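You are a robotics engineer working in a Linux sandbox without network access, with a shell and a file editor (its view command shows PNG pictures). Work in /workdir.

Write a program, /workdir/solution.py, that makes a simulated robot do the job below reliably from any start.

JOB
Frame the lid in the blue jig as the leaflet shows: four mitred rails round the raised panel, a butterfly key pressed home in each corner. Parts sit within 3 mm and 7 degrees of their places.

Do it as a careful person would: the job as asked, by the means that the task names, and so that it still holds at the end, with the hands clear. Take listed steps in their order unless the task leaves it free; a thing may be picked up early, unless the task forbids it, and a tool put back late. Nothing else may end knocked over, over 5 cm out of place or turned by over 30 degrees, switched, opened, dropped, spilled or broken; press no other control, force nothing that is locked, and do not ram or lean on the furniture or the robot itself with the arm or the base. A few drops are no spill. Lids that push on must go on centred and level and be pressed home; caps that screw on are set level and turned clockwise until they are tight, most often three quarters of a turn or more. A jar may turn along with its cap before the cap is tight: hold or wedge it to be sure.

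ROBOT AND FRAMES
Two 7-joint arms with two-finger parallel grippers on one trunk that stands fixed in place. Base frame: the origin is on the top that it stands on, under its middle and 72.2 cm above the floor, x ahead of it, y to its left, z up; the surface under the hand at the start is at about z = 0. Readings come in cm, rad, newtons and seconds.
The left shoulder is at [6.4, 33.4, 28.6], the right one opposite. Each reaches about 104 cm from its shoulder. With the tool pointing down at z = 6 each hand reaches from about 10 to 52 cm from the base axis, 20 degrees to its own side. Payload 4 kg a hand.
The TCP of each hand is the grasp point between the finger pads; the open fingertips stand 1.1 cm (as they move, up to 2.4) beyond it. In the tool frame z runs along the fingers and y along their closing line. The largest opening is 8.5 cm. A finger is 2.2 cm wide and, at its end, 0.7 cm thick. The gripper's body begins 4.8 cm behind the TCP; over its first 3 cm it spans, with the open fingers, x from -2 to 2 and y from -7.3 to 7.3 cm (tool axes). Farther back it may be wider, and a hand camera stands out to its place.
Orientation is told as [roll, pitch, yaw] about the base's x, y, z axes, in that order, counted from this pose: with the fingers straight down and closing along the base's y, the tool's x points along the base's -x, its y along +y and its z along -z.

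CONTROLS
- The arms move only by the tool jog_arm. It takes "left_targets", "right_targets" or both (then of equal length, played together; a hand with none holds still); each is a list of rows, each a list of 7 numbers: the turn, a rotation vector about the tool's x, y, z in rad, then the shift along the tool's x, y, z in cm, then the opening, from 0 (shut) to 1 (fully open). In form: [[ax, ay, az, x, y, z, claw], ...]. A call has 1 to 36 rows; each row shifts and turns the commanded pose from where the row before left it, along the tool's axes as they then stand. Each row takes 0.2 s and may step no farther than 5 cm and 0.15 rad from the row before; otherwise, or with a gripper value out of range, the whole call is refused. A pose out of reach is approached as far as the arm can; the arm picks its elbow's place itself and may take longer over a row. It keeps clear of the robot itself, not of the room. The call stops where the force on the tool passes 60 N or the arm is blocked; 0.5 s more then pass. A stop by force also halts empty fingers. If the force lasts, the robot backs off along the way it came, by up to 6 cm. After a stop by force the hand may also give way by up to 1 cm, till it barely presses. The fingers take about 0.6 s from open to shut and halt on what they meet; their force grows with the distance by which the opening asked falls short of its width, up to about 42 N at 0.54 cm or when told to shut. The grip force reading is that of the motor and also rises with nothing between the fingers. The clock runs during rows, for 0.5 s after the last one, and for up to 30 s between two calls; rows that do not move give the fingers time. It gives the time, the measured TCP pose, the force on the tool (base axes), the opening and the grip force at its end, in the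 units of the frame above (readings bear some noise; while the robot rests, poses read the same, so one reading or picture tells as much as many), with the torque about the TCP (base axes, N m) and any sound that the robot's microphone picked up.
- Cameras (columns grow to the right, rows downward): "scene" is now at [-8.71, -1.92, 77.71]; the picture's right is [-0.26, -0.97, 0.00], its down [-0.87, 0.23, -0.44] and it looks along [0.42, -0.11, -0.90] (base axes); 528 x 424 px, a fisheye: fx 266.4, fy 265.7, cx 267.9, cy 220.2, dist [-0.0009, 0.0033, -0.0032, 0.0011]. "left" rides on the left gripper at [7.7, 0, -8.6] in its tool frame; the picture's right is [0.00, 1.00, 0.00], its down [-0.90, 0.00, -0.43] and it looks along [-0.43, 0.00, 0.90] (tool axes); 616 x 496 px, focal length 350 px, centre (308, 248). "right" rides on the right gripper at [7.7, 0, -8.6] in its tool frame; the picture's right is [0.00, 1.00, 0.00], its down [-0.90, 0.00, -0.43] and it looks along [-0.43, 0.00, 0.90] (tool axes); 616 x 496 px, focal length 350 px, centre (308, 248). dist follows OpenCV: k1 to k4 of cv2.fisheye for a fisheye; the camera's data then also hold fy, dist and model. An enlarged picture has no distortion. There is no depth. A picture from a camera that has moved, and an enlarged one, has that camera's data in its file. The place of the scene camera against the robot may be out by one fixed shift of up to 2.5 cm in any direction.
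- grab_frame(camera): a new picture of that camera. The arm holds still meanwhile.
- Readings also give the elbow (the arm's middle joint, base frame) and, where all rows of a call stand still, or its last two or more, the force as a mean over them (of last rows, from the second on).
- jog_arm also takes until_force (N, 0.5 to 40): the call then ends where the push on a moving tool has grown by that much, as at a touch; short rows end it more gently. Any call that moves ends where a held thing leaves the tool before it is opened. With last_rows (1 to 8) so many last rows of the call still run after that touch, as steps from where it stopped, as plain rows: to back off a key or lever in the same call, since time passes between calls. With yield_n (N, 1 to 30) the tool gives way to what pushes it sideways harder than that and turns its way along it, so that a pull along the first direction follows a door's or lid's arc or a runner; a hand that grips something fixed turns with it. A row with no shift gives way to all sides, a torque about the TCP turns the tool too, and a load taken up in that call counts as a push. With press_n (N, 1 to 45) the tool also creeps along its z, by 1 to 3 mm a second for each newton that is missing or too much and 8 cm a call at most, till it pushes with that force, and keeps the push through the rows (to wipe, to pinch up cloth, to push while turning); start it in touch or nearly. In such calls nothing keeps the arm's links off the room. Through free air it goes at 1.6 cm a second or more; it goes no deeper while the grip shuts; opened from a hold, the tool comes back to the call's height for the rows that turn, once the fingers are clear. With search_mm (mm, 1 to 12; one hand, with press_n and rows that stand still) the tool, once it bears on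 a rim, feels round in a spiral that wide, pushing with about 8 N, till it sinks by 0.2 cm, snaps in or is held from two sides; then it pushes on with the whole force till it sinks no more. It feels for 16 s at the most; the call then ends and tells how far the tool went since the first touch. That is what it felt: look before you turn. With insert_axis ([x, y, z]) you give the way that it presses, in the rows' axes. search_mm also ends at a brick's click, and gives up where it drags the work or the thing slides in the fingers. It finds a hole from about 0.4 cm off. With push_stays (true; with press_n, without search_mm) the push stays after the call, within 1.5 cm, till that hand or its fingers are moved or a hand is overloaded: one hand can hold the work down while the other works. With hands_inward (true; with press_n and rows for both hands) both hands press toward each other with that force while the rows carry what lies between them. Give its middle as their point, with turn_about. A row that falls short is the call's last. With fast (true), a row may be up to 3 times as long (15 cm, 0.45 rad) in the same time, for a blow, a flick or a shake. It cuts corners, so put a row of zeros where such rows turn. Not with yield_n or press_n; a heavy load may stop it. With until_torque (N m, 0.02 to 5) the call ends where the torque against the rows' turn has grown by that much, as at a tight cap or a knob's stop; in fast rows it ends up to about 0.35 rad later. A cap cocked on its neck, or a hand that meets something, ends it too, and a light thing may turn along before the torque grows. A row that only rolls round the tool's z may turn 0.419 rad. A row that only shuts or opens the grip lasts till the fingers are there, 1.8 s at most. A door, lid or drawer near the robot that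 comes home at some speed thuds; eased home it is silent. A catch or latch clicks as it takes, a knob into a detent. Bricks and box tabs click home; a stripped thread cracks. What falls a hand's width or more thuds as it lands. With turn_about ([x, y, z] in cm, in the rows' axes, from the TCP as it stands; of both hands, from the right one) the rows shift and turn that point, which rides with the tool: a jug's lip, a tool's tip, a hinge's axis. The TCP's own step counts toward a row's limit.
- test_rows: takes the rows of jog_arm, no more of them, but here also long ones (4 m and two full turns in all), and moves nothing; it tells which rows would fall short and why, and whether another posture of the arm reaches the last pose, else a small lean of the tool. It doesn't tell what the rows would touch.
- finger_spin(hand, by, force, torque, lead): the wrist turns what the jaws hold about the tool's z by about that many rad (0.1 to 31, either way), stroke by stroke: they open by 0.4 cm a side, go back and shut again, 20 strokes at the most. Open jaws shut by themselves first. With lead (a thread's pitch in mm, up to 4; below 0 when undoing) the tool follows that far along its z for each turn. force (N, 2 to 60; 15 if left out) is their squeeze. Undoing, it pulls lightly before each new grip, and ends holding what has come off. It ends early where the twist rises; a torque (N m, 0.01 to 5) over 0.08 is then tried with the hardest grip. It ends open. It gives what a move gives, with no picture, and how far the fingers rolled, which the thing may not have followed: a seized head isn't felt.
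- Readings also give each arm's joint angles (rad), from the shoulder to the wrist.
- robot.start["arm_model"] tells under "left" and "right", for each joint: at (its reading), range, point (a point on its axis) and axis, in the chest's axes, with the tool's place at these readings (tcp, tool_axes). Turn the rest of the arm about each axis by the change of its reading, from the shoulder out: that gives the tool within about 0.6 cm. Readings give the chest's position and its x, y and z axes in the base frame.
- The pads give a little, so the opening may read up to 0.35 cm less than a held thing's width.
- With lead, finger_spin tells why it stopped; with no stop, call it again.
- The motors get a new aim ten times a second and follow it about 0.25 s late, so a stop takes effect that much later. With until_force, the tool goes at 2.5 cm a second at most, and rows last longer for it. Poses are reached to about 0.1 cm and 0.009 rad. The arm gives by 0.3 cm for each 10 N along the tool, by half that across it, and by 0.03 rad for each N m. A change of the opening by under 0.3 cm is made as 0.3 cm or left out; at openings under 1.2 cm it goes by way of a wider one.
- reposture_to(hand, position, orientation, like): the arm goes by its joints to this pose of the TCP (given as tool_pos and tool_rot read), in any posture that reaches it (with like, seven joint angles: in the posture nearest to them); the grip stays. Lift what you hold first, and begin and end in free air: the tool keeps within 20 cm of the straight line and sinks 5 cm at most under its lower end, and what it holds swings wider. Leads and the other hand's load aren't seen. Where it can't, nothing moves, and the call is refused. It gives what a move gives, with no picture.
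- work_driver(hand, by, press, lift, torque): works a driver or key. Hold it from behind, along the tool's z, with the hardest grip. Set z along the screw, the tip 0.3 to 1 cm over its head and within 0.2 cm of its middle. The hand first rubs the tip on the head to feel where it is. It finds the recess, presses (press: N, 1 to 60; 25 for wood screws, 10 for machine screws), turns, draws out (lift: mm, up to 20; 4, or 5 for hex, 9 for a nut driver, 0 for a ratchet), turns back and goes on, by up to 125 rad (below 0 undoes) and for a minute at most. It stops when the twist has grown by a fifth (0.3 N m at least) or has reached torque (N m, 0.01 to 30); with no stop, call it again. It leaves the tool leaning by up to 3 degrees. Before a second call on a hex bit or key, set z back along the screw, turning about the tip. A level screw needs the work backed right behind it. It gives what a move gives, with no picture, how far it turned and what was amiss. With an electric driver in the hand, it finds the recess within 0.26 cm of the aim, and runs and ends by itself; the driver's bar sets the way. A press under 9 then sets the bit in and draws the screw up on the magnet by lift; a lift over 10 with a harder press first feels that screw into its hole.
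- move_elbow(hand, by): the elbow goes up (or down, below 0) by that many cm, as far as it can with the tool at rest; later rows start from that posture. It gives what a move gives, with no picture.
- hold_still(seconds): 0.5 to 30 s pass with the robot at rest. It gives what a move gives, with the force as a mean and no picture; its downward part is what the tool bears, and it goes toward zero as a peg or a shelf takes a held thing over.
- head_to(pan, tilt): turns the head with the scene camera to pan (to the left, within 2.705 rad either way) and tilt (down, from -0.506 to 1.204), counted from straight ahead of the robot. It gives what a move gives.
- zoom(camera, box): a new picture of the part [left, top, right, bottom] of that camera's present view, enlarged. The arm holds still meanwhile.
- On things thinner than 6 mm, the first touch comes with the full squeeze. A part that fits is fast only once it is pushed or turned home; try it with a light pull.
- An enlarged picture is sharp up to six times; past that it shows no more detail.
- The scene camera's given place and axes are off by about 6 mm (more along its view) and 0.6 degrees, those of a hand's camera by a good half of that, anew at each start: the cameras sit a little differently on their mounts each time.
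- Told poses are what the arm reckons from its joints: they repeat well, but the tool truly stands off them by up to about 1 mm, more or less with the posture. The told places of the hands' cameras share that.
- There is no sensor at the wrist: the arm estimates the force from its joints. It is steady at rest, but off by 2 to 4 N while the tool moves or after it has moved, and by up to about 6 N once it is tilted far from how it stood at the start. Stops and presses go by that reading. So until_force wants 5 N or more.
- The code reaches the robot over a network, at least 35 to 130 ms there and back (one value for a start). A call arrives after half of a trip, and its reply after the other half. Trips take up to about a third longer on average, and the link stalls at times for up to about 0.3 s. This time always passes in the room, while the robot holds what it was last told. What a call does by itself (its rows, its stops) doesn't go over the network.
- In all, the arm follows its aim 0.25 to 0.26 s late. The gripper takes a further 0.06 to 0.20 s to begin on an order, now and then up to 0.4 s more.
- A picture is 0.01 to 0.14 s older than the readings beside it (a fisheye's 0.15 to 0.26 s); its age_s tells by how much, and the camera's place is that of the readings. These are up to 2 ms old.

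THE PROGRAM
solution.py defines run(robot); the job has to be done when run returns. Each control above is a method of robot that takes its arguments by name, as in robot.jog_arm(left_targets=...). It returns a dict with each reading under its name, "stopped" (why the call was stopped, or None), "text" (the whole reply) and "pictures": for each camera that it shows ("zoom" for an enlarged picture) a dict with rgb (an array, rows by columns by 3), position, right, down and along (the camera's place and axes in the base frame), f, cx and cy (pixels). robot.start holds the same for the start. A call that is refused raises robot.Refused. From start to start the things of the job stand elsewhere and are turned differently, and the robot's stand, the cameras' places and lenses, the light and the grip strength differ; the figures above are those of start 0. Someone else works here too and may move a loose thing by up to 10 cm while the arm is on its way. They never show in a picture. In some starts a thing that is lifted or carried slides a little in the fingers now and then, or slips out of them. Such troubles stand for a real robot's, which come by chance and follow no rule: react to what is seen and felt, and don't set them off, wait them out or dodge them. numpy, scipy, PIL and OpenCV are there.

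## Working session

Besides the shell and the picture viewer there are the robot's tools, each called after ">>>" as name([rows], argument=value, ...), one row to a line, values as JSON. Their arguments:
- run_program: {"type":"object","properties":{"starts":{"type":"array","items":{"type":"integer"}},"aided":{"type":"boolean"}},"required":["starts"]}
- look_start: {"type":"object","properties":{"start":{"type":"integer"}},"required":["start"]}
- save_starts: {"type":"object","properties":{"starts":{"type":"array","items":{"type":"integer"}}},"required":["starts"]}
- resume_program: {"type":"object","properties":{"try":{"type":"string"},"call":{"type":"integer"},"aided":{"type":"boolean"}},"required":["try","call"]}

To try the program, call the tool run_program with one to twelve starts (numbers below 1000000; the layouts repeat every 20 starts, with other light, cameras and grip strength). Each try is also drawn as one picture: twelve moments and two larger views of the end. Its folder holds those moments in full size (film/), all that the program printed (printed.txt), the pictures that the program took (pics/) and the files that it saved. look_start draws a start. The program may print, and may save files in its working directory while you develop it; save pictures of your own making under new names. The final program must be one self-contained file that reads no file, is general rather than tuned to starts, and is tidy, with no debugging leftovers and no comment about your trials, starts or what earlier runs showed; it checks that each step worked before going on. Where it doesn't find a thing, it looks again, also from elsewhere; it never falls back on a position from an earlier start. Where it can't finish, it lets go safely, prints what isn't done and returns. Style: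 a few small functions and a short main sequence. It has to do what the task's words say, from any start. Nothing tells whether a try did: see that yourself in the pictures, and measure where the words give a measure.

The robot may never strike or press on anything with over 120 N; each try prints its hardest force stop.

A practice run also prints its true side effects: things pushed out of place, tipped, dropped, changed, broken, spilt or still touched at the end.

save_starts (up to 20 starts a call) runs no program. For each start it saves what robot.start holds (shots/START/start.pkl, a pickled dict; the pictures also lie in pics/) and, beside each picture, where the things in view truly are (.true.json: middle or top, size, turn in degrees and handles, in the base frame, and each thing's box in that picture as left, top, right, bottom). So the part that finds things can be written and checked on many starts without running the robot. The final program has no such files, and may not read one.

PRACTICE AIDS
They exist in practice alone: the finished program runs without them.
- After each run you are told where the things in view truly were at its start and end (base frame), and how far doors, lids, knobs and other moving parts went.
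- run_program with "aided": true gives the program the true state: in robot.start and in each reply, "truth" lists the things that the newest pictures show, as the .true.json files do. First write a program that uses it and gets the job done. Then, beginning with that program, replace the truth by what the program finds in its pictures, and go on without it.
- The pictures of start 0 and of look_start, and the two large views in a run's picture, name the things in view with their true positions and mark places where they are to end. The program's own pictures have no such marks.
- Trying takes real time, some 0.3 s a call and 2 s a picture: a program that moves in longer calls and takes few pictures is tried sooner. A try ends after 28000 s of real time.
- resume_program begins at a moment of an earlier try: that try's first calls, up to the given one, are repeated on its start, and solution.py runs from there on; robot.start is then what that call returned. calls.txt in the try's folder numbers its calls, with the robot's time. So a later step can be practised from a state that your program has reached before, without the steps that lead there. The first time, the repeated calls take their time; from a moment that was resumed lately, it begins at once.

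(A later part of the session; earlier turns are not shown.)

View /workdir/view/a.png

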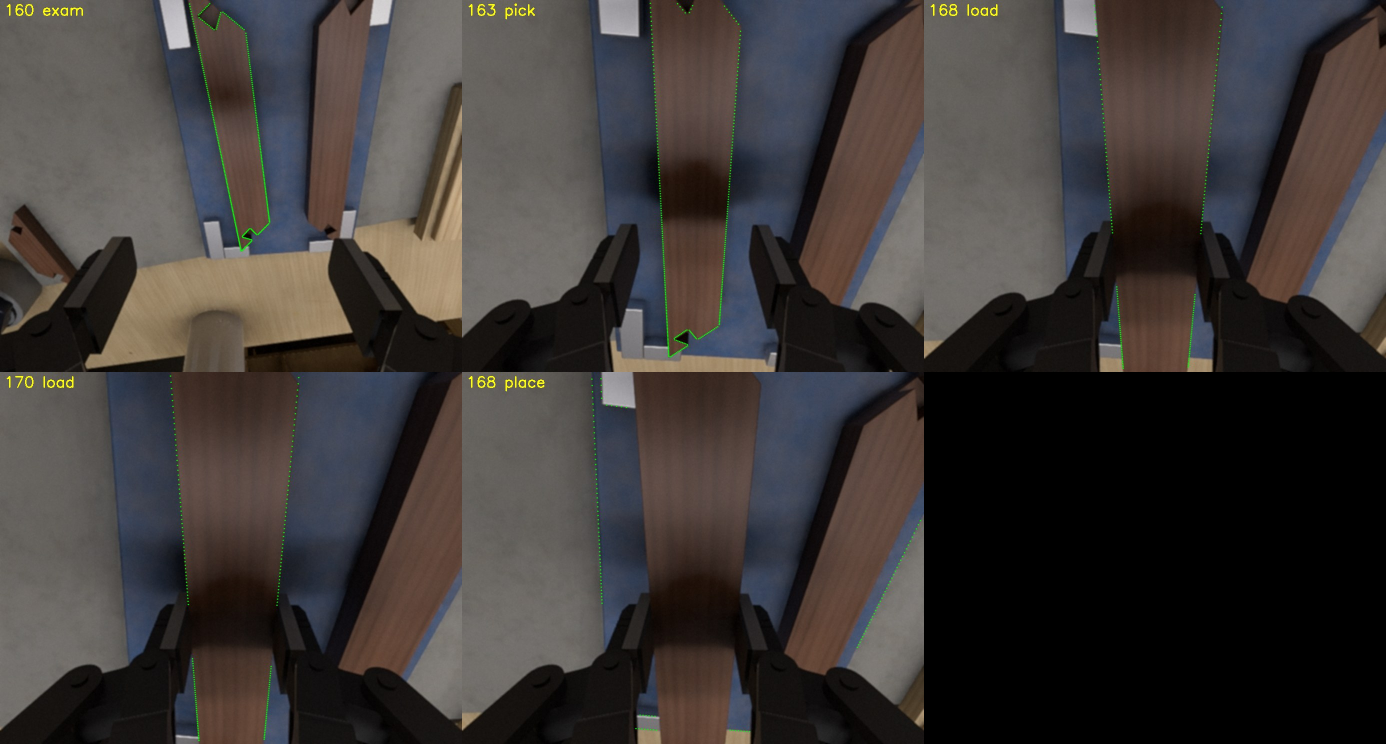

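```bash
cd /workdir; ls; wc -l src/*; cat build.sh; cat src/a_geometry.py
```

```text
ba.py
ba2.py
build.sh
data
dev.py
exp
lib0.py
lib1.py
m.py
meas.py
mont.py
mount.py
park.py
pics
room.py
runs
shots
solution.py
src
src_v1
src_v2
start0
t1.py
t10.py
t11.py
t12.py
t13.py
t14.py
t15.py
t16.py
t17.py
t18.py
t2.py
t3.py
t4.py
t5.py
t6.py
t7.py
t8.py
t9.py
tab.py
view
  249 src/a_geometry.py
  175 src/b_vision.py
  177 src/c_arm.py
  288 src/d_finding.py
  114 src/e_planning.py
  265 src/f_work.py
 1268 total
#!/bin/bash
# usage: build.sh [extra files]  -> solution.py
cd /workdir; cat src/[a-y]_*.py "$@" > solution.py
"""Frame the lid in the blue jig: long rails, short rails, panel, then four butterfly keys.

The right arm does the work and finds everything with its hand camera, by fitting the
edges of the known shapes to the pictures. Lengths are in cm; poses are 4 x 4 matrices.
"""
import collections
import functools
import itertools

import cv2
import numpy as np
from numpy.linalg import inv, norm
from scipy import ndimage, optimize, signal
from scipy.spatial.transform import Rotation

# ---------------------------------------------------------------- poses


def pose(R=np.eye(3), p=(0, 0, 0)):
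    T = np.eye(4)
    T[:3, :3], T[:3, 3] = R, p
    return T


def shift(x=0.0, y=0.0, z=0.0):
    return pose(p=(x, y, z))


def spin(x=0.0, y=0.0, z=0.0):
    """The turn by a rotation vector given in degrees."""
    return pose(Rotation.from_rotvec([x, y, z], degrees=True).as_matrix())


def from_twist(v):
    """The pose for six numbers: a rotation vector in rad, then a shift."""
    return pose(Rotation.from_rotvec(v[:3]).as_matrix(), v[3:6])


def to_twist(T):
    return np.r_[Rotation.from_matrix(T[:3, :3]).as_rotvec(), T[:3, 3]]


def apply(T, points):
    return np.asarray(points, float) @ T[:3, :3].T + T[:3, 3]


def apart(A, B):
    """The distance and the angle in degrees between two poses."""
    v = to_twist(inv(A) @ B)
    return norm(v[3:]), np.degrees(norm(v[:3]))


def bearing(v):
    return np.degrees(np.arctan2(v[1], v[0]))


def wrap(degrees):
    return (degrees + 180) % 360 - 180


def grid(*axes):
    return np.array(list(itertools.product(*axes)), float)


# ---------------------------------------------------------------- shapes


def rectangle(x0, x1, y0, y1):
    (x0, x1), (y0, y1) = sorted((x0, x1)), sorted((y0, y1))
    return np.array([(x0, y0), (x1, y0), (x1, y1), (x0, y1)], float)


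def hull(outline, z0, z1):
    """A convex, counter-clockwise prism as planes: inside, planes @ (x, y, z, 1) < 0."""
    outline = np.asarray(outline, float)
    side = np.roll(outline, -1, 0) - outline
    out = side[:, ::-1] * (1, -1) / norm(side, axis=1, keepdims=True)
    walls = np.c_[out, np.zeros(len(out)), -(out * outline).sum(1)]
    return np.vstack([walls, (0, 0, 1, -z1), (0, 0, -1, z0)])


def ring(outline, z):
    return [((*a, z), (*b, z)) for a, b in zip(outline, np.roll(outline, -1, 0))]


def posts(outline, z0, z1):
    return [((*a, z0), (*a, z1)) for a in outline]


def cage(outline, z0, z1):
    return ring(outline, z0) + ring(outline, z1) + posts(outline, z0, z1)


class Shape:
    """Points along the edges and convex hulls that fill it. A part also has a patch that shows from above,
    the turns that leave it alike, and edges that only its upper face has."""

    def __init__(self, name, edges, hulls, spacing, patch=None, alike=(), face=None):
        self.name, self.hulls, self.patch, self.alike = name, hulls, patch, [np.eye(4), *alike]
        self.face = face and Shape(name, face, hulls, 0.1)
        points, tangents = [], []
        for a, b in np.array(edges, float):
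            n = max(2, round(norm(b - a) / spacing))
            points += [a + (b - a) * (i + 1) / (n + 1) for i in range(n)]
            tangents += [(b - a) / norm(b - a)] * n
        self.points, self.tangents = np.array(points), np.array(tangents)
        self.half = np.abs(np.array(edges)).max((0, 1))

    def placed(self, T):
        return [planes @ inv(T) for planes in self.hulls]


def prisms(name, parts, spacing):
    """A shape made of convex prisms, each given by its outline, foot and top."""
    return Shape(name, [edge for part in parts for edge in cage(*part)], [hull(*part) for part in parts], spacing)


def make_rail(name, length):
    """The outer edge lies at +y; half a key's pocket is sunk into the top at each mitre."""
    tip, middle = length / 2, length / 2 - 1.8
    notch = [(-0.425, 0), (-0.775, 1.25), (0.775, 1.25), (0.425, 0)]
    end = [(tip - 3.6, -1.8)] + [(middle + (a - d) / 2 ** 0.5, (a + d) / 2 ** 0.5) for a, d in notch] + [(tip, 1.8)]
    top = np.array(end + [(-x, y) for x, y in end[::-1]])
    corners = top[[0, 5, 6, 11]]
    edges = ring(top, 0.9) + ring(corners, -0.9) + posts(corners, -0.9, 0.9) + posts(top[[1, 4, 7, 10]], -0.1, 0.9)
    return Shape(name, edges, [hull(corners, -0.9, 0.9)], 0.15, corners, face=edges[1:4] + edges[7:10])


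def bowtie(neck, end, length):
    half = np.array([(0, -neck), (length, -end), (length, end)]) / 2
    return np.vstack([half, -half])


def make_key():
    outline = bowtie(0.7, 1.4, 2.4)
    wings = [hull(side * outline[:4], -1.2, 1.2) for side in (1, -1)]
    return Shape("key", cage(outline, -1.2, 1.2), wings, 0.1, alike=[spin(z=180), spin(x=180), spin(y=180)])


def make_panel():
    body, field = PANEL_BODY, rectangle(-8.05, 8.05, -2.05, 2.05)
    diamond = np.array([(3.93, 0), (0, 1.28), (-3.93, 0), (0, -1.28)])
    edges = cage(body, -1.4, 0.4) + cage(field, 0.4, 1.4) + ring(diamond, 1.4)
    hulls = [hull(body, -1.4, 0.4), hull(field, 0.4, 1.4)]
    return Shape("panel", edges, hulls, 0.2, diamond, [spin(z=180)], ring(diamond, 1.4))


def make_jig():
    """The origin lies in the middle of the floor on which the frame is laid; a stop stands in each corner."""
    base = rectangle(-15, 15, -9, 9)
    edges, hulls = ring(base, 0), [hull(base, -2, 0)]
    (a, b), (c, d), (e, f) = (12.56, 6.56), (14.3, 8.3), (8.53, 3.53)
    for x, y in grid((1, -1), (1, -1)):
        edges += ring(np.array([(a, b), (e, b), (e, d), (c, d), (c, f), (a, f)]) * (x, y), 0.9)
        hulls += [hull(rectangle(e * x, c * x, b * y, d * y), 0, 0.9), hull(rectangle(a * x, c * x, f * y, d * y), 0, 0.9)]
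    return Shape("jig", edges, hulls, 0.25, base)


def make_board():
    outline = rectangle(-40, 40, -16, 16)
    return Shape("board", ring(outline, 0), [hull(outline, -1.2, 0)], 0.6, outline)


PANEL_BODY = rectangle(-8.85, 8.85, -2.85, 2.85)
LONG, SHORT = make_rail("long rail", 25), make_rail("short rail", 13)
KEY, PANEL, JIG, BOARD = make_key(), make_panel(), make_jig(), make_board()
POCKET = Shape("pocket", ring(bowtie(0.85, 1.55, 2.52), -0.2), [], 0.06)
LEAFLET = prisms("leaflet", [([(0, 0), (20, 0), (20, 27.5)], -21.5, 21.5)], 1.5)
OCTAGON = np.array([apply(spin(z=angle), (1.08, 0, 0))[:2] for angle in range(0, 360, 45)])
MAST = prisms("mast", [(4.6 * OCTAGON, 0, 5), (rectangle(-3.1, 3.1, -3.1, 3.1), 5, 9),
                       (rectangle(-12, 7.1, -2.6, 2.6), 8.8, 11), (rectangle(-11, 2, -2, 2), 11, 70)], 1.5)
FOOT = prisms("foot", [(6.8 * OCTAGON + (6, -33), 0, 36)], 1.5)
BEHIND_BOARD = shift(0, 17.5, -1.2) @ spin(z=90) @ spin(x=90)
SLOTS = {LONG: [spin(z=a) @ shift(0, 4.7, 0.9) for a in (0, 180)],
         SHORT: [spin(z=a) @ shift(0, 10.7, 0.9) for a in (90, 270)],
         PANEL: [shift(z=1.4)],
         KEY: [shift(10.7 * x, 4.7 * y, 2.0) @ spin(z=-45 * x * y) for x, y in grid((1, -1), (1, -1))]}


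class Thing:
    def __init__(self, shape, T, quality=1.0):
        self.shape, self.T, self.quality = shape, T, quality

    @property
    def at(self):
        return self.T[:3, 3]


def solids(things):
    return [h for thing in things for h in thing.shape.placed(thing.T)]


def tip_depth(width):
    """How far the fingertips stand beyond the TCP at an opening."""
    return 2.4 + 5.715 * (np.sqrt(1 - (width / 11.43 - 0.103) ** 2) - 0.9947)


@functools.cache
def gripper(width):
    """Fingers, their links, the palm, the wrist and the camera, in the tool frame."""
    inner, tip = width / 2, tip_depth(width)
    halves = [(1.15, inner, inner + 0.75, tip - 3.9, tip), (1.4, inner + 0.3, inner + 1.9, tip - 6.5, tip - 1.9),
              (2.0, inner + 0.9, max(6.5, inner + 3.6), -9, tip - 4.8)]
    boxes = [(-x, x, side * y0, side * y1, z0, z1) for x, y0, y1, z0, z1 in halves for side in (1, -1)]
    boxes += [(-2, 2, -5, 5, -9, -6.3), (-4.6, 4.6, -4.6, 4.6, -32, -8.8), (2, 10.3, -2.6, 2.6, -13, -9)]
    return prisms("gripper", [(rectangle(*box[:4]), *box[4:]) for box in boxes], 0.5)


def clearance(points, hulls):
    """A lower bound on each point's distance from the hulls; below zero inside."""
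    return np.min([(h[:, :3] @ points.T + h[:, 3:]).max(0) for h in hulls], 0)


def hidden(points, eye, hulls):
    """Whether a hull stands between each point and the eye."""
    out = np.zeros(len(points), bool)
    for h in hulls:
        start, end = h[:, :3] @ points.T + h[:, 3:] + 0.01, (h[:, :3] @ eye + h[:, 3])[:, None]
        t = start / (start - end + 1e-12)
        out |= np.where(start > end, t, 0).max(0, initial=0) < np.where(start < end, t, 1).min(0, initial=1)
    return out


def height(points, hulls):
    """The height of the desk or of the topmost hull under each point."""
    top = np.zeros(len(points))
    for h in hulls:
        rise = h[:, 2] + 1e-9
        z = -(points[:, :2] @ h[:, :2].T + h[:, 3]) / rise
        high, low = np.where(rise > 0, z, np.inf).min(1), np.where(rise < 0, z, -np.inf).max(1)
        top = np.maximum(top, np.where(high > low, high, 0))
    return top


def lowered(shape, T, hulls):
    """The pose raised or lowered until the shape just touches what is under it."""
    points = apply(T, shape.points)
    return shift(z=(height(points, hulls) - points[:, 2]).max()) @ T


def gap(thing, others):
    """A lower bound on the thing's distance from the desk and from the others; below zero where they overlap."""
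    points = apply(thing.T, thing.shape.points)
    least, low, high = points[:, 2].min(), points.min(0) - 2, points.max(0) + 2
    for other in others:
        theirs = apply(other.T, other.shape.points)
        if (theirs.max(0) > low).all() and (theirs.min(0) < high).all():
            least = min(least, clearance(points, solids([other])).min(), clearance(theirs, solids([thing])).min())
    return least
```

```bash
cd /workdir; cat src/b_vision.py
```

```text
# ---------------------------------------------------------------- pictures and edge fitting


class Picture:
    """A picture of the hand camera, with the poses of the camera and the tool as it was taken."""

    def __init__(self, data, tool, width, mount=np.eye(4), cover=()):
        self.rgb = np.asarray(data["rgb"], np.float32)
        self.f, self.centre = data["f"], np.array([data["cx"], data["cy"]]) - 0.5
        axes = np.c_[data["right"], data["down"], data["along"]]
        self.told = pose(Rotation.from_matrix(axes).as_matrix(), data["position"])
        self.tool, self.width, self.cover, self.blurs = tool, width, list(cover), {}
        self.remount(mount)

    def remount(self, mount):
        self.camera = self.told @ mount
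        self.eye = self.camera[:3, 3]

    def project(self, points):
        """Pixels and depths of points in the base frame."""
        local = apply(inv(self.camera), points)
        depth = np.maximum(local[..., 2], 0.1)
        return self.centre + self.f * local[..., :2] / depth[..., None], depth

    def shows(self, points, hulls=(), margin=0.12):
        """Which points lie in the picture, behind neither the hulls nor the gripper."""
        pixels = self.project(points)[0]
        ok = ((pixels > 4) & (pixels < np.array(self.rgb.shape[1::-1]) - 5)).all(1)
        hand = [h - (0, 0, 0, margin) for h in gripper(round(self.width, 1)).placed(self.tool)[:7] + self.cover]
        ok[ok] = ~hidden(points[ok], self.eye, hand + list(hulls))
        return ok

    def blurred(self, sigma):
        """The logarithm of the colours, so that steps in it don't depend on the exposure."""
        if sigma not in self.blurs:
            self.blurs[sigma] = np.log(cv2.GaussianBlur(self.rgb, (0, 0), sigma) + 30)
        return self.blurs[sigma]


def sample(image, pixels):
    flat = pixels.reshape(-1, pixels.shape[-2], 2).astype(np.float32)
    out = cv2.remap(image, flat, None, cv2.INTER_LINEAR, borderMode=cv2.BORDER_REPLICATE)
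    return out.reshape(pixels.shape[:-1] + image.shape[2:])


def outline_in(picture, shape, T, hulls=()):
    """The shape's edge points that a picture shows, with their pixels, depths and normals there."""
    points = apply(T, shape.points)
    seen = picture.shows(points, shape.placed(T) + list(hulls))
    points = points[seen]
    pixels, depth = picture.project(points)
    along = picture.project(points + 0.01 * shape.tangents[seen] @ T[:3, :3].T)[0] - pixels
    length = norm(along, axis=1) + 1e-9
    ok = length * depth / picture.f > 0.003
    return points[ok], pixels[ok], depth[ok], (along[:, ::-1] * (1, -1) / length[:, None])[ok]


def edge_offsets(picture, pixels, normals, reach):
    """How far along each normal the best edge within `reach` pixels lies, and how clear it is (0 to 1)."""
    step = 2 ** int(np.clip(np.round(np.log2(reach / 5)), -1, 3))
    count = int(np.ceil(reach / step)) + 2
    offsets = np.arange(-count, count + 1) * step
    image, line = picture.blurred(max(0.7, 0.8 * step)), pixels[:, None] + offsets[:, None] * normals[:, None]
    along = (normals[:, ::-1] * (1, -1))[:, None] * max(step, 1)
    before, middle, after = (sample(image, line + k * along) for k in (-1, 0, 1))
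    across = norm(np.gradient(before + middle + after, axis=1), axis=2) / 3 * max(1 / step, 1)
    slope = across - 0.25 * norm(after - before, axis=2)
    peak = (slope[:, 1:-1] >= slope[:, :-2]) & (slope[:, 1:-1] >= slope[:, 2:])
    merit = peak * np.sqrt(slope[:, 1:-1].clip(0, 0.25)) * np.exp(-(offsets[1:-1] / reach) ** 2)
    rows, best = np.arange(len(pixels)), merit.argmax(1) + 1
    a, b, c = (slope[rows, best + k] for k in (-1, 0, 1))
    fine = np.clip(0.5 * (a - c) / np.minimum(a - 2 * b + c, -1e-6), -0.5, 0.5)
    strength = (merit.max(1) > 0) * b.clip(0)
    return offsets[best] + fine * step, strength ** 2 / (strength ** 2 + 0.025 ** 2)


def edge_terms(picture, shape, T, reach, hulls):
    """Edge misses in cm, their clearness, and their derivatives by a turn about T's origin and a shift."""
    points, pixels, depth, normals = outline_in(picture, shape, T, hulls)
    if len(points) < 5:
        return np.zeros(0), np.zeros(0), np.zeros((0, 6))
    offset, clear = edge_offsets(picture, pixels, normals, max(2.0, reach * picture.f / np.median(depth)))
    slant = -(normals * (pixels - picture.centre)).sum(1) / picture.f
    push = np.c_[normals, slant] @ picture.camera[:3, :3].T
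    return offset * depth / picture.f, clear, np.c_[np.cross(points - T[:3, 3], push), push]


FREE = np.full(6, 1e3)                          # how far a fit may turn (rad) and shift, about the base's axes
FLAT = np.array([1e-4, 1e-4, 1e3, 1e3, 1e3, 1e-3])
NUDGED = np.array([1e-4, 1e-4, 1e-3, 1e3, 1e3, 1e-3])
HELD = np.array([1e-3, 1e3, 1e-3, 1e3, 0.05, 1e3])      # with y along the closing line
SLIDING = np.array([1e-3, 4e-3, 1e-3, 0.02, 0.05, 1e3])


def robust_step(miss, clear, J, reach, stiff, moved):
    """The least-squares step, with stray edges weighed down and springs that pull back what has `moved`."""
    step = np.zeros(J.shape[1])
    for scale in (1.0, 0.5, 0.3, 0.3):
        weighted = J.T * clear / (1 + ((miss - J @ step) / (scale * reach)) ** 2)
        step = np.linalg.solve(weighted @ J + np.diag(stiff + 0.05), weighted @ miss - stiff * moved)
    return step


def nudged(T, step):
    return pose(from_twist(step)[:3, :3] @ T[:3, :3], T[:3, 3] + step[3:])


def fit(shape, T, pictures, reaches=(0.5, 0.25, 0.12, 0.06), slack=FREE, hulls=(), axes=np.eye(4)):
    """Pull a pose onto the edges in the pictures. Returns it, with the share of its edges that were met."""
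    moved, turn = np.zeros(6), np.kron(np.eye(2), axes[:3, :3])
    for reach in np.repeat(reaches, 2):
        miss, clear, J = map(np.concatenate, zip(*(edge_terms(p, shape, T, reach, hulls) for p in pictures)))
        if len(miss) < 20:
            return T, 0.0
        step = robust_step(miss, clear, J @ turn, reach, (reach / slack) ** 2, moved)
        T, moved = nudged(T, turn @ step), moved + step
    return T, float(np.mean(clear * np.exp(-((miss - J @ turn @ step) / (0.7 * reach)) ** 2)))


def calibrate(pictures, things):
    """Correct the camera's mount so that things of known height lie in the same place from all sides."""
    mount, poses = np.eye(4), [thing.T for thing in things]
    stiff = 0.05 + (0.1 / np.r_[np.full(6, 1e3), np.tile(FLAT, len(things))]) ** 2
    for reach in np.repeat((1.2, 0.6, 0.3, 0.15, 0.08), 3):
        terms = []
        for picture, (i, thing) in itertools.product(pictures, enumerate(things)):
            picture.remount(mount)
            miss, clear, J = edge_terms(picture, thing.shape, poses[i], reach, ())
            turn, R = J[:, :3] + np.cross(poses[i][:3, 3] - picture.eye, J[:, 3:]), picture.camera[:3, :3]
            terms.append((miss, clear, np.hstack([-turn @ R, -J[:, 3:] @ R] + [J * (k == i) for k in range(len(things))])))
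        step = robust_step(*map(np.concatenate, zip(*terms)), reach, stiff, 0)
        mount = mount @ from_twist(step[:6])
        poses = [nudged(T, v) for T, v in zip(poses, step[6:].reshape(-1, 6))]
    for picture in pictures:
        picture.remount(mount)
    for thing, T in zip(things, poses):
        thing.T = T
    return mount


@functools.lru_cache(8)
def edge_maps(picture, blur):
    """For eight directions, how clear an edge with that normal is at each pixel."""
    down, right = np.gradient(picture.blurred(max(0.7, blur / 2)), axis=(0, 1))
    angles = np.arange(8, dtype=np.float32) * np.pi / 8
    slopes = [np.sqrt((right * np.cos(a) + down * np.sin(a)) ** 2 @ np.ones(3, np.float32)) for a in angles]
    maps = [(slopes[i] - slopes[i - 4]).clip(0) ** 2 for i in range(8)]
    return np.float32([cv2.GaussianBlur(m / (m + (0.04 / max(1.4, blur)) ** 2), (0, 0), blur / 2) - 0.25 for m in maps])


def search(shape, guesses, pictures, span, step, slack, others=()):
    """Slide each guess over the table, though not onto other parts; fit the most promising and return the best."""
    ticks = np.arange(-span, span + 1e-6, step)
    shifts, ranked = grid(ticks, ticks, [0]), []
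    for point in others:
        shifts = shifts[norm((guesses[0][:3, 3] + shifts - point)[:, :2], axis=1) > 1.5]
    maps = [edge_maps(p, round(step * p.f / norm(guesses[0][:3, 3] - p.eye) * 3) / 3) for p in pictures]
    for T in guesses:
        total = np.zeros(len(shifts))
        for picture, strength in zip(pictures, maps):
            _, pixels, _, normals = (values[::2] for values in outline_in(picture, shape, T))
            moves = picture.project(T[:3, 3] + shifts)[0] - picture.project(T[:3, 3])[0]
            direction, rows, columns = np.round(bearing(normals.T) / 22.5).astype(int) % 8, *strength.shape[1:]
            cells = direction * rows * columns + np.round(pixels).astype(int) @ (1, columns)
            total += strength.take(cells[:, None] + np.round(moves).astype(int) @ (1, columns), mode="clip").sum(0)
        ranked.append((total.max(), shift(*shifts[total.argmax()]) @ T))
    ranked.sort(key=lambda entry: -entry[0])
    return best_fit(shape, [fit(shape, T, pictures, (2 * step, step, 0.1), slack) for _, T in ranked[:8]], pictures)


def best_fit(shape, fits, pictures):
    """The fit that explains the most edges."""
    return max(fits, key=lambda f: (f[1] - 0.25) * sum(len(outline_in(p, shape, f[0])[0]) for p in pictures))
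```

```bash
cd /workdir; cat src/c_arm.py src/d_finding.py
```

```text
# ---------------------------------------------------------------- the arm

SHOULDER, UPPER_ARM, FOREARM, HAND = np.array([6.0, -33.0, 28.6]), 42.1, 31.4, 31.0
DOWN = spin(x=180)                                 # fingers down, camera toward +x
ZERO = spin(y=180)                                 # the pose from which the robot counts its angles
CAMERA = shift(7.7, 0, -8.7) @ spin(y=-25.5) @ spin(z=90)
FULL = 8.5                                         # the widest opening
FOLD = [(0.9, 0.75, 0, 0.85, 0, 1.54, 2.2), (1.4, 0.72, 1.0, 1.3, -0.6, 1.42, 2.2),
        (1.8, 0.45, 1.2, 1.8, -0.42, 1.17, 2.4), (1.75, -0.1, 0.4, 2.45, 0, 0.79, 2.8),
        (2.2, -0.1, 0, 2.45, 0, 0.79, 2.9), (2.8, 0.15, 0, 2.2, 0, 0.8, 2.9)]


class Failed(Exception):
    """A step didn't work."""


def facing(azimuth, pitch=0.0):
    """Fingers down with the camera toward an azimuth; pitch swings the fingertips that way."""
    return spin(z=azimuth) @ spin(y=-pitch) @ DOWN


def wrist(T):
    return T[:3, 3] - HAND * T[:3, 2] - SHOULDER


def lean_and_azimuth(T):
    """The tool's lean from the vertical, and its camera's azimuth counted so that the last joint stays in range."""
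    axis = np.cross((0, 0, -1), T[:3, 2])
    lean = axis / max(norm(axis), 1e-9) * np.degrees(np.arctan2(norm(axis), -T[2, 2]))
    heading = bearing(wrist(T))
    return lean, heading + wrap(bearing((spin(*-lean) @ T)[:3, 0]) - heading)


def arm_angles(T):
    """With the elbow up, in degrees: the upper arm's lean, and the wrist's bend in the arm's plane and in all."""
    w = wrist(T)
    span, out = np.clip(norm(w), 12, 73), np.r_[w[:2] / norm(w[:2]), 0]
    rise = np.arctan2(w[2], norm(w[:2]))
    lean = np.pi / 2 - rise - np.arccos((span ** 2 + UPPER_ARM ** 2 - FOREARM ** 2) / (2 * span * UPPER_ARM))
    drop = np.arccos((span ** 2 + FOREARM ** 2 - UPPER_ARM ** 2) / (2 * span * FOREARM)) - rise
    forearm, under = np.cos(drop) * out - (0, 0, np.sin(drop)), -np.sin(drop) * out - (0, 0, np.cos(drop))
    return np.degrees([lean, np.arcsin(0.9999 * under @ T[:3, 2]), np.arccos(0.9999 * forearm @ T[:3, 2])])


def cramped(T):
    """Whether a pose folds the arm too tightly, or nearly lines up two of its joints."""
    return norm(wrist(T)) < 25.5 or norm(wrist(T)[:2]) < 17 or arm_angles(T)[:2].min() < 7


def strain(T):
    """How awkward a tool pose is for the right arm; infinite out of reach."""
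    (lean, inward, bend), span = arm_angles(T), norm(wrist(T))
    swing = abs(lean_and_azimuth(T)[1] - bearing(wrist(T)))
    if cramped(T) or span > 72.5 or bend > 112 or swing > 168:
        return np.inf
    over = np.array([(swing - 100) / 40, (20 - inward) / 8, (15 - lean) / 8, (bend - 95) / 12, (span - 66) / 4, (29 - span) / 3])
    return (over.clip(0) ** 2).sum()


def path(A, B, step=4.0):
    """Evenly spaced poses from A to B, turning the way that the last joint can."""
    (lean0, azimuth0), (lean1, azimuth1) = lean_and_azimuth(A), lean_and_azimuth(B)
    a, b, turn = A[:3, 3], B[:3, 3], abs(azimuth1 - azimuth0) + norm(lean1 - lean0)
    n = int(np.ceil(max(1e-6, norm(b - a) / step, turn / (2 + 1.5 * step))))
    return [shift(*(a + (b - a) * f)) @ spin(*(lean0 + (lean1 - lean0) * f)) @ facing(azimuth0 + (azimuth1 - azimuth0) * f)
            for f in np.arange(1, n + 1) / n]


def outward(T):
    """The pose, moved away from the shoulder if the arm is cramped there."""
    w = wrist(T)[:2]
    return next((P for P in (shift(*d * w / norm(w)) @ T for d in range(25)) if not cramped(P)), T)


def swing(robot, hand, T, joints):
    """Go to a pose by the joints, in the posture nearest to the given one."""
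    angles = Rotation.from_matrix((T @ inv(ZERO))[:3, :3]).as_euler("xyz")
    reply = robot.reposture_to(hand=hand, position=T[:3, 3].tolist(), orientation=angles.tolist(), like=list(joints))
    if reply["stopped"]:
        raise Failed(f"the {hand} arm was stopped: {reply['stopped']}")
    return reply


def fold_left_arm(robot):
    """Swing the idle arm out from under the shelf, fold it and put it behind the mast."""
    model = robot.start["arm_model"]["left"]
    for joints in FOLD:
        T = shift(*robot.start["chest position"])
        for point, axis, angle in zip(model["point"], model["axis"], np.subtract(joints, model["at"])):
            T = T @ shift(*point) @ spin(*np.degrees(angle) * np.array(axis)) @ inv(shift(*point))
        swing(robot, "left", T @ pose(np.array(model["tool_axes"]).T, model["tcp"]), joints)


class Arm:
    """The right arm, its gripper and its camera."""

    def __init__(self, robot):
        self.robot, self.opening, self.mount = robot, FULL, np.eye(4)
        self.load = None                           # the part in the jaws, with its pose in the tool frame
        self.read(robot.start)
        self.aim = self.tool

    def read(self, reply):
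        self.tool = pose(Rotation.from_euler("xyz", reply["right_tool_rot"]).as_matrix(), reply["right_tool_pos"]) @ ZERO
        self.width, self.force = reply["right_gripper_width"], np.array(reply["right_force"])
        self.reply = reply

    def rows(self, poses):
        return [[*to_twist(inv(A) @ B).tolist(), self.opening / FULL] for A, B in zip([self.aim] + poses, poses)]

    def follow(self, poses, **options):
        """Move through the poses. Returns whether the last one was reached."""
        for i in range(0, len(poses), 36):
            part = poses[i:i + 36]
            self.read(self.robot.jog_arm(right_targets=self.rows(part), **options))
            distance, angle = apart(self.tool, part[-1])
            if self.reply["stopped"] or distance > 0.4 or angle > 1.5:
                self.aim = self.tool
                return False
            self.aim = part[-1]
        return True

    def move(self, T, step=4.0, **options):
        return self.follow(path(self.aim, T, step), **options)

    def held(self, T):
        """The load, as a list of no or one thing, with the tool at a pose."""
        return [Thing(self.load.shape, T @ self.load.T)] if self.load else []

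    def gap(self, T, things):
        return min(gap(thing, things) for thing in [Thing(gripper(round(self.width, 1)), T)] + self.held(T))

    def travel(self, T, room, safe):
        """Go up, across at a safe height and down to a pose, clear of the room, and gently with a load."""
        if abs(self.reply["right_joint angles"][2]) > 0.7 and self.gap(self.aim, []) > safe - 1:
            self.read(self.robot.move_elbow(hand="right", by=30))
        for floor in (safe, safe + 6, safe + 14):
            raised = lambda P: shift(z=max(0, floor - self.gap(P, []))) @ P
            across = [outward(raised(P)) for P in [self.aim] + path(raised(self.aim), raised(T))]
            if min(self.gap(P, room) for P in across[1:]) > 0.5:
                break
        rise, run = (0.8, 1.6) if self.load else (2.0, 4.0)
        legs = zip([self.aim] + across, across + [T], [rise] + [run] * (len(across) - 1) + [rise])
        return self.follow([P for leg in legs for P in path(*leg)])

    def swing_to(self, T):
        """Go to a high pose by the joints, which also brings the arm back to its plain posture."""
        if self.aim[2, 3] < 20:
            self.move(outward(shift(z=20 - self.aim[2, 3]) @ self.aim), 1 if self.load else 3)
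        heading, azimuth = np.radians([bearing(wrist(T)), lean_and_azimuth(T)[1]])
        self.read(swing(self.robot, "right", T, [heading, 0.3, 0, 1.7, 0, 1.0, azimuth - heading]))
        self.aim = T

    def set_opening(self, opening):
        self.opening = float(np.clip(opening, 0, FULL))
        self.follow([self.aim] * 2)

    def picture(self, point=None, times=1.0):
        """A new picture, enlarged so many times about a point."""
        if times == 1:
            data = self.robot.grab_frame(camera="right")["pictures"]["right"]
        else:
            lens = self.robot.start["pictures"]["right"]
            local, size = apply(inv(self.tool @ CAMERA @ self.mount), point), np.array(lens["rgb"].shape[1::-1])
            half = size / times / 2
            middle = np.clip((lens["cx"], lens["cy"]) + lens["f"] * local[:2] / local[2], half, size - half)
            box = np.r_[middle - half, middle + half].round().astype(int).tolist()
            data = self.robot.zoom(camera="right", box=box)["pictures"]["zoom"]
        return Picture(data, self.tool, self.width, self.mount, solids(self.held(self.tool)))


def viewpoint(point, azimuth, pitch, distance):
    """The tool pose that shows a point from a distance, just above the fingers in the picture."""
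    turn = facing(azimuth, pitch)
    return shift(*(point - apply(turn @ CAMERA, distance * np.array([0, -0.2, 0.98])))) @ turn


# ---------------------------------------------------------------- finding things on the table

SURVEY = [(53, -43, -45), (36, -23, -45), (25, -10, 135), (40, -27, 135)]     # x, y and azimuth
SURE = 0.45                                        # the share of a part's edges that must be met
TINTS = np.array([(1, -1.6, 0.6), (-1, 0, 1), (0.4, 0.4, 0.2)]).T     # from a colour's logarithm to red, blue and bright
CELL = 0.25
CELLS = grid(np.arange(-10, 95, CELL), np.arange(-85, 35, CELL), [2.6]).reshape(420, 480, 3)


def chart(pictures):
    """Maps of the table from above: how red, blue and bright each cell is, and how unlike its surroundings."""
    total, weights = np.zeros((*CELLS.shape[:2], 4)), np.full(CELLS.shape[:2], 1e-9)
    for picture in pictures:
        seen = picture.shows(CELLS.reshape(-1, 3), margin=0.7).reshape(weights.shape)
        colour = picture.blurred(1.0)
        ground = np.log(cv2.medianBlur(picture.rgb.astype(np.uint8), 51) + 30.0)
        features = np.dstack([colour @ TINTS, norm(colour - ground, axis=2)])
        weight = seen * ((picture.eye[2] - 2.6) / norm(CELLS - picture.eye, axis=2)) ** 12
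        total += weight[..., None] * sample(features.astype(np.float32), picture.project(CELLS)[0])
        weights += weight
    return np.where(weights > 1e-8, total.transpose(2, 0, 1) / weights, np.nan)


def locate(layer, patch, band, depth=np.inf):
    """Poses at which a patch parts the layer's ones from its minus ones, with their scores, best first."""
    reach = np.ceil((norm(patch, axis=1).max() + band + 1) / CELL)
    ticks = np.arange(-reach, reach + 1) * CELL
    outside = clearance(grid(ticks, ticks, [0]), [hull(patch, -99, 99)]).reshape(len(ticks), -1)
    inner, outer = (outside < 0) & (outside > -depth), (outside > 0) & (outside < band)
    kernel, layer = (inner / inner.sum() - outer / outer.sum()) / 2, np.nan_to_num(layer).clip(-1, 1).astype(np.float32)
    turned = (cv2.warpAffine(kernel, cv2.getRotationMatrix2D((reach, reach), yaw, 1), kernel.shape) for yaw in range(0, 360, 4))
    scores = np.array([cv2.filter2D(layer, -1, k, borderType=cv2.BORDER_CONSTANT) for k in turned])
    best = scores.max(0)
    return [(best[i, j], shift(*CELLS[i, j, :2]) @ spin(z=4 * scores[:, i, j].argmax())) for i, j in peaks(best, 3)]


def peaks(layer, apart):
    """The cells of the layer's highest local maxima, best first."""
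    cells = np.argwhere(layer == ndimage.maximum_filter(layer, int(2 * apart / CELL) + 1))
    return cells[np.argsort(-layer[tuple(cells.T)])[:40]]


def near(things, margin):
    """The cells within a margin of the things' footprints."""
    mask = np.zeros(CELLS.shape[:2], np.uint8)
    for thing in things:
        cells = (apply(thing.T, thing.shape.points)[:, :2] - CELLS[0, 0, :2]) / CELL
        cv2.fillConvexPoly(mask, cv2.convexHull(cells[:, ::-1].round().astype(np.int32)), 1)
    return ndimage.distance_transform_edt(1 - mask) * CELL <= margin if things else mask > 0


def key_poses(point, ground, leaning=False):
    """Ways in which a key may stand, or else lean, on any of the floors near a point."""
    floors = np.unique(height(grid(*(v + np.arange(-2, 3) for v in point[:2]), [0]), ground).round(1))
    tilts = [turn for a in (range(15, 90, 15) if leaning else [90]) for turn in (spin(x=a), spin(y=a), spin(x=90) @ spin(z=a))]
    stands = [lowered(KEY, turn, []) for turn in (tilts if leaning else [np.eye(4), *tilts[:2]])]
    yaws = range(0, 360, 12) if leaning else range(0, 180, 10)
    return [shift(*point[:2], z) @ spin(z=yaw) @ stand for z in floors for yaw in yaws for stand in stands]


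def resting_poses(shape, T, ground, rolls, pitches=(0,)):
    """Ways in which a rail or the panel may lie near a pose: on the ground there or, if level, on a lower floor beside it."""
    poses, flat = [], shift(*T[:2, 3]) @ spin(z=bearing(T[:3, 0]))
    floors = np.unique(height(apply(flat, shape.points), ground).round(1))
    for yaw, pitch, roll in grid(range(-10, 11, 2), pitches, rolls):
        P = flat @ spin(z=yaw) @ spin(y=pitch) @ spin(x=roll) @ spin(y=180 * (roll > 90 and shape is not PANEL))
        poses += [lowered(shape, P, ground)] if len(pitches) > 1 else [shift(z=z) @ lowered(shape, P, []) for z in floors]
    return poses


def face_shown(shape, T, pictures):
    """How well the edges that only a part's upper face has are met; 0 where they are hidden."""
    return fit(shape.face, T, pictures, (0.2, 0.1), NUDGED)[1] if shape.face else 0


def stable(shape, T, ground):
    """Whether a part lies level and is borne on all sides of its middle."""
    points = apply(T, shape.points)
    under = height(points, ground)
    angles = np.sort(bearing((points[under > under.max() - 0.05] - T[:3, 3]).T))
    return np.abs(T[2, :3]).max() > 1 - 1e-7 and np.diff(angles, append=angles[0] + 360).max() < 180


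def levelled(shape, T, ground):
    axis = np.abs(T[2, :3]).argmax()
    lean = np.cross(T[:3, axis] * np.sign(T[2, axis]), (0, 0, 1))
    return lowered(shape, nudged(T, np.r_[lean / np.sinc(np.arcsin(norm(lean)) / np.pi), 0, 0, 0]), ground)


def identify(shape, T, pictures, ground, others):
    """The part that lies near a pose. One that can lie level there and looks so is taken as level."""
    if shape is KEY:
        fits = [search(KEY, key_poses(T[:3, 3], ground, leaning), pictures, 2.4, 0.12, FREE, others) for leaning in (False, True)]
    else:
        fits = [search(shape, resting_poses(shape, T, ground, [roll]), pictures, 2.4, 0.25, FLAT) for roll in (0, 180, 90, -90)]
        leaning = resting_poses(shape, T, ground, range(-90, 270, 15), range(-12, 13, 6))
        fits.append(search(shape, leaning, pictures, 2.4, 0.25, FREE))
    merit = lambda f: f[1] / (0.7 if stable(shape, f[0], ground) else 1)
    face_up = [(T, quality) for T, quality in fits if T[2, 2] > 0.7 and min(quality, face_shown(shape, T, pictures)) > SURE]
    best = max(face_up or fits, key=merit)
    T, quality = max(best, fit(shape, levelled(shape, best[0], ground), pictures, (0.4, 0.2, 0.1), FLAT), key=merit)
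    if shape in (LONG, SHORT):                     # only its notches tell a rail from an overturned one
        T = max((T, T @ spin(y=180)), key=lambda T: face_shown(shape, T, pictures) or 0.27)
    return Thing(shape, T, quality)


class Bench:
    """What is known of the table: the board, the jig, the parts seated in it and those that lie loose."""

    def __init__(self, arm):
        self.arm, self.seated, self.loose, self.surveys = arm, [], [], 0
        self.board = self.jig = self.grey = None
        self.tried = []                            # where parts have been looked at

    def place(self, shape, slot):
        return self.jig.T @ SLOTS[shape][slot]

    def free_slots(self, shape):
        return [i for i in range(len(SLOTS[shape])) if (shape, i) not in self.seated]

    def next_shape(self):
        return next(filter(self.free_slots, SLOTS), None)

    def fixed(self):
        return [self.board, self.jig] + [Thing(shape, self.place(shape, i)) for shape, i in self.seated]

    def room(self):
        """The leaflet, which leans behind the board, the robot's mast and the arm's foot."""
        leaflet = [Thing(LEAFLET, self.board.T @ BEHIND_BOARD)] if self.board else []
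        return [Thing(MAST, np.eye(4)), Thing(FOOT, np.eye(4))] + leaflet

    def sure(self, but=None):
        return [thing for thing in self.loose if thing is not but and thing.quality > SURE]

    def obstacles(self, but=None):
        return self.fixed() + self.room() + self.sure(but)

    def tries(self, part):
        return sum(norm(point[:2] - part.at[:2]) < 2 for point in self.tried)

    def travel(self, T):
        things = self.fixed() + self.sure() if self.jig else []
        top = max([4.1] + [apply(thing.T, thing.shape.points)[:, 2].max() for thing in things])
        return self.arm.travel(T, self.room(), top + (1.6 if self.arm.load else 3))

    def views(self, point, distance, pitch, count, times=1.0):
        """Pictures of a point from different sides."""
        pictures, used, start = [], [], lean_and_azimuth(self.arm.aim)[1]
        for _ in range(count):
            def cost(choice):
                T = viewpoint(point, *choice, distance)
                again = sum(abs(wrap(choice[0] - azimuth)) < 85 for azimuth in used)
                return strain(T) + 0.03 * abs(choice[1] - pitch) + abs(lean_and_azimuth(T)[1] - start) / 200 + 9 * again
            choices = sorted(grid(range(-180, 180, 15), range(-25, 45, 10)), key=cost)[:150]
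            poses = ((choice[0], viewpoint(point, *choice, distance)) for choice in choices if cost(choice) < np.inf)
            for azimuth, T in itertools.islice((entry for entry in poses if self.arm.gap(entry[1], self.room()) > 1.5), 4):
                if self.travel(T):
                    pictures.append(self.arm.picture(point, times))
                    used.append(azimuth)
                    break
        if not pictures:
            raise Failed("a place to look from wasn't reached")
        return pictures

    def survey(self):
        """Look the table over, each time from other places, and note where everything is."""
        pictures, turn = [], (0, 25, -25, 12, -12)[self.surveys % 5]
        self.surveys += 1
        for x, y, azimuth in SURVEY:
            self.arm.swing_to(shift(x, y, 28 + abs(turn) / 8) @ facing(azimuth + turn, 25))
            pictures.append(self.arm.picture())
        self.find_jig(pictures)
        if not self.arm.load:
            self.find_parts(pictures)
        note('loose', None, [], *[(t.shape.name[0], t.at.round(0), t.quality) for t in self.loose])

    def find_jig(self, pictures):
        red, blue, bright, _ = chart(pictures)
        unlike_desk = blue - np.nanpercentile(blue, 25) - 0.1
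        board = self.board or Thing(BOARD, shift(z=1.2) @ locate(unlike_desk * 20, BOARD.patch, 1.5, 2.5)[0][1])
        self.grey = np.nanmedian(np.array([red, blue, bright])[:, near([board], 0)], axis=1)
        jig_or_rail = np.maximum(blue - self.grey[1], (red - self.grey[0]) * bool(self.seated)) - 0.06
        T = shift(z=3.2) @ locate(jig_or_rail * 20, JIG.patch, 1.5, 5)[0][1]
        if self.jig and T[:3, 0] @ self.jig.T[:3, 0] < 0:
            T = T @ spin(z=180)
        guesses = [[T @ spin(z=yaw) for yaw in range(-12, 13, 2)]] + ([[self.jig.T]] if self.jig else [])
        jig = Thing(JIG, *max((search(JIG, g, pictures, 2.1, 0.3, FLAT) for g in guesses), key=lambda f: f[1]))
        if not self.board:
            pictures += self.views(jig.at, 30, 5, 3)
            self.arm.mount = calibrate(pictures, [jig])
        T, quality = fit(JIG, jig.T, pictures, (0.4, 0.2, 0.1), FLAT)
        note("jig", None, [], T[:3, 3], bearing(T[:3, 0]), quality, to_twist(self.arm.mount))
        if quality < 0.3:
            raise Failed("the jig wasn't found")
        board.T = fit(BOARD, board.T @ spin(z=180 * (board.T[0, 1] < 0)), pictures, (1.5, 0.7, 0.3, 0.15), FLAT)[0]
        self.board, self.jig = board, Thing(JIG, T)

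    def find_parts(self, pictures):
        (red, blue, bright, odd), ground, self.loose = chart(pictures), solids(self.fixed()), []
        away = near(self.room(), 0.5) | ~near([self.board], 16)
        for shape in filter(self.free_slots, (LONG, SHORT, PANEL)):
            taken = away | near(self.loose, 0.8) | near(self.fixed()[2:] if shape is not PANEL else [], 0.3)
            spots = locate(np.where(taken, -1, (red - np.nanmedian(red) - 0.07) * 25), shape.patch, 1.0)[:len(self.free_slots(shape))]
            self.loose += [Thing(shape, lowered(shape, T, ground), score) for score, T in spots if score > 0.45]
        if self.next_shape() is PANEL:             # overturned, it shows no diamond
            taken = ~near([self.board], 0) | near(self.loose, 1)
            pine = np.minimum(self.grey[1] - blue - 0.08, bright - self.grey[2])
            score, T = locate(np.where(taken, -1, pine * 20), PANEL_BODY, 1.0)[0]
            self.loose += [Thing(PANEL, lowered(PANEL, T, ground), score)] if score > 0.4 else []
        odd = np.nan_to_num(odd).clip(0, 0.3) * ~(away | near([self.jig], 1.5) | near(self.loose, 1.8) | near(self.room(), 3))
        self.find_keys(pictures, odd)

    def maple(self, key, pictures):
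        """How well a key's colour suits maple, from 0 to 1: half of it should look yellow, and its top bright."""
        points = apply(key.T, 0.6 * KEY.points)
        colours = [sample(p.blurred(1.0), p.project(points)[0])[p.shows(points)] for p in pictures]
        red, blue, bright = (np.vstack(colours) @ TINTS - self.grey).T
        yellow = np.sum((red < 0.07) & (blue < -0.03)) / max(len(red), len(points))
        return min(1.0, 2 * yellow) if np.sum(bright > -0.3) > 0.1 * len(bright) else 0.0

    def fits_in(self, part):
        """Whether a part stays out of the desk and of what is fixed, but for a key's foot in a pocket."""
        pockets = [self.place(KEY, slot)[:3, 3] for slot in self.free_slots(KEY) if part.shape is KEY]
        return gap(part, self.fixed()) > -0.4 or any(norm(part.at - point) < 1.8 for point in pockets)

    def find_keys(self, pictures, odd):
        """Try the key's outline where the table looks odd and, if keys are due, in the pockets and all over the jig."""
        def strange():
            cell = CELLS[tuple(peaks(ndimage.gaussian_filter(odd, 0.7 / CELL), 1)[0])]
            odd[norm(CELLS - cell, axis=2) < 1.2] = 0
            return cell
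        wanted, ground = len(self.free_slots(KEY)), solids(self.fixed())
        cells = (strange() for _ in range(wanted + 4))
        if self.next_shape() is KEY:
            sunk = [Thing(KEY, self.place(KEY, slot), 0.9) for slot in self.free_slots(KEY)]
            self.loose += [key for key in sunk if self.maple(key, pictures) > 0.5]
            tiles = apply(self.jig.T, grid(np.linspace(-16, 16, 9), np.linspace(-10, 10, 6), [1]))
            cells = itertools.chain(cells, tiles, (strange() for _ in range(16)))
        for cell in cells:
            if sum(thing.shape is KEY and thing.quality > 0.55 for thing in self.loose) >= wanted:
                break
            seen = [p for p in pictures if p.shows(cell[None])[0]] or pictures
            others = [thing.at for thing in self.sure() + self.fixed()[2:] if thing.shape is KEY]
            key = Thing(KEY, *search(KEY, key_poses(cell, ground), seen, 2.4, 0.12, FLAT, others))
            key.quality *= self.maple(key, seen)
            odd[near([key], 0.6)] = 0
            if key.quality > 0.33 and self.fits_in(key) and all(norm((key.at - point)[:2]) > 1.3 for point in others):
                self.loose = [thing for thing in self.loose if thing.shape is not KEY or norm(thing.at - key.at) > 1.3] + [key]

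    def sits(self, shape, slot, pictures):
        """Whether pictures show a part in a slot."""
        place = self.place(shape, slot)
        others = solids([thing for thing in self.fixed()[1:] if norm(thing.at - place[:3, 3]) > 0.1])
        T, quality = fit(shape, place, pictures, (0.3, 0.2, 0.1), FLAT, [h + (0, 0, 0, 0.1) for h in others])
        distance, angle = apart(T, place)
        note("sits", None, [], shape.name, slot, quality, distance, angle)
        if shape is KEY:
            return quality > 0.4 and distance < 0.25 and angle < 6 and self.maple(Thing(KEY, T), pictures) > 0.5
        return quality > 0.48 and distance < 0.25 and angle < 2

    def examine(self, part):
        """Measure a loose part from close by. Returns it, if it is there, and the slot in which it already lies, if any."""
        shape, small = part.shape, part.shape is KEY
        self.loose.remove(part)
        self.tried.append(part.at)
        pictures = self.views(part.at, 24, -15 if small else 5, 2, 2.5 if small else 1.0)
        for slot in self.free_slots(shape):
            if norm((self.place(shape, slot)[:3, 3] - part.at)[:2]) < 2.5 and self.sits(shape, slot, pictures):
                return part, slot
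        others = [thing.at for thing in self.sure() + self.fixed()[2:] if thing.shape is KEY and small]
        part = identify(shape, part.T, pictures, solids(self.fixed()), others)
        note("exam", pictures[-1], [part], shape.name, part.at, part.T[2, :3], part.quality, part)
        if small:                                  # the panel's grain may pass for a key's edges
            part.quality = part.quality * self.maple(part, pictures) - 0.1 * (norm((part.at - self.jig.at)[:2]) < 10)
        if part.quality < SURE or not self.fits_in(part):
            note("TROUBLE absent", None, [], shape.name)
            return None, None
        self.loose.append(part)
        return part, None

    def inspect(self):
        """Look at the frame from several sides, and take back as loose whatever isn't in its place."""
        pictures = self.views(self.jig.at + (0, 0, 2), 26, 5, 3)
        self.jig.T = fit(JIG, self.jig.T, pictures, (0.6, 0.3, 0.15, 0.1), FLAT, solids(self.fixed()[2:]))[0]
        self.seated = [entry for entry in self.seated if self.sits(*entry, pictures)]
        note("end", pictures[-1], self.fixed()[2:])
```

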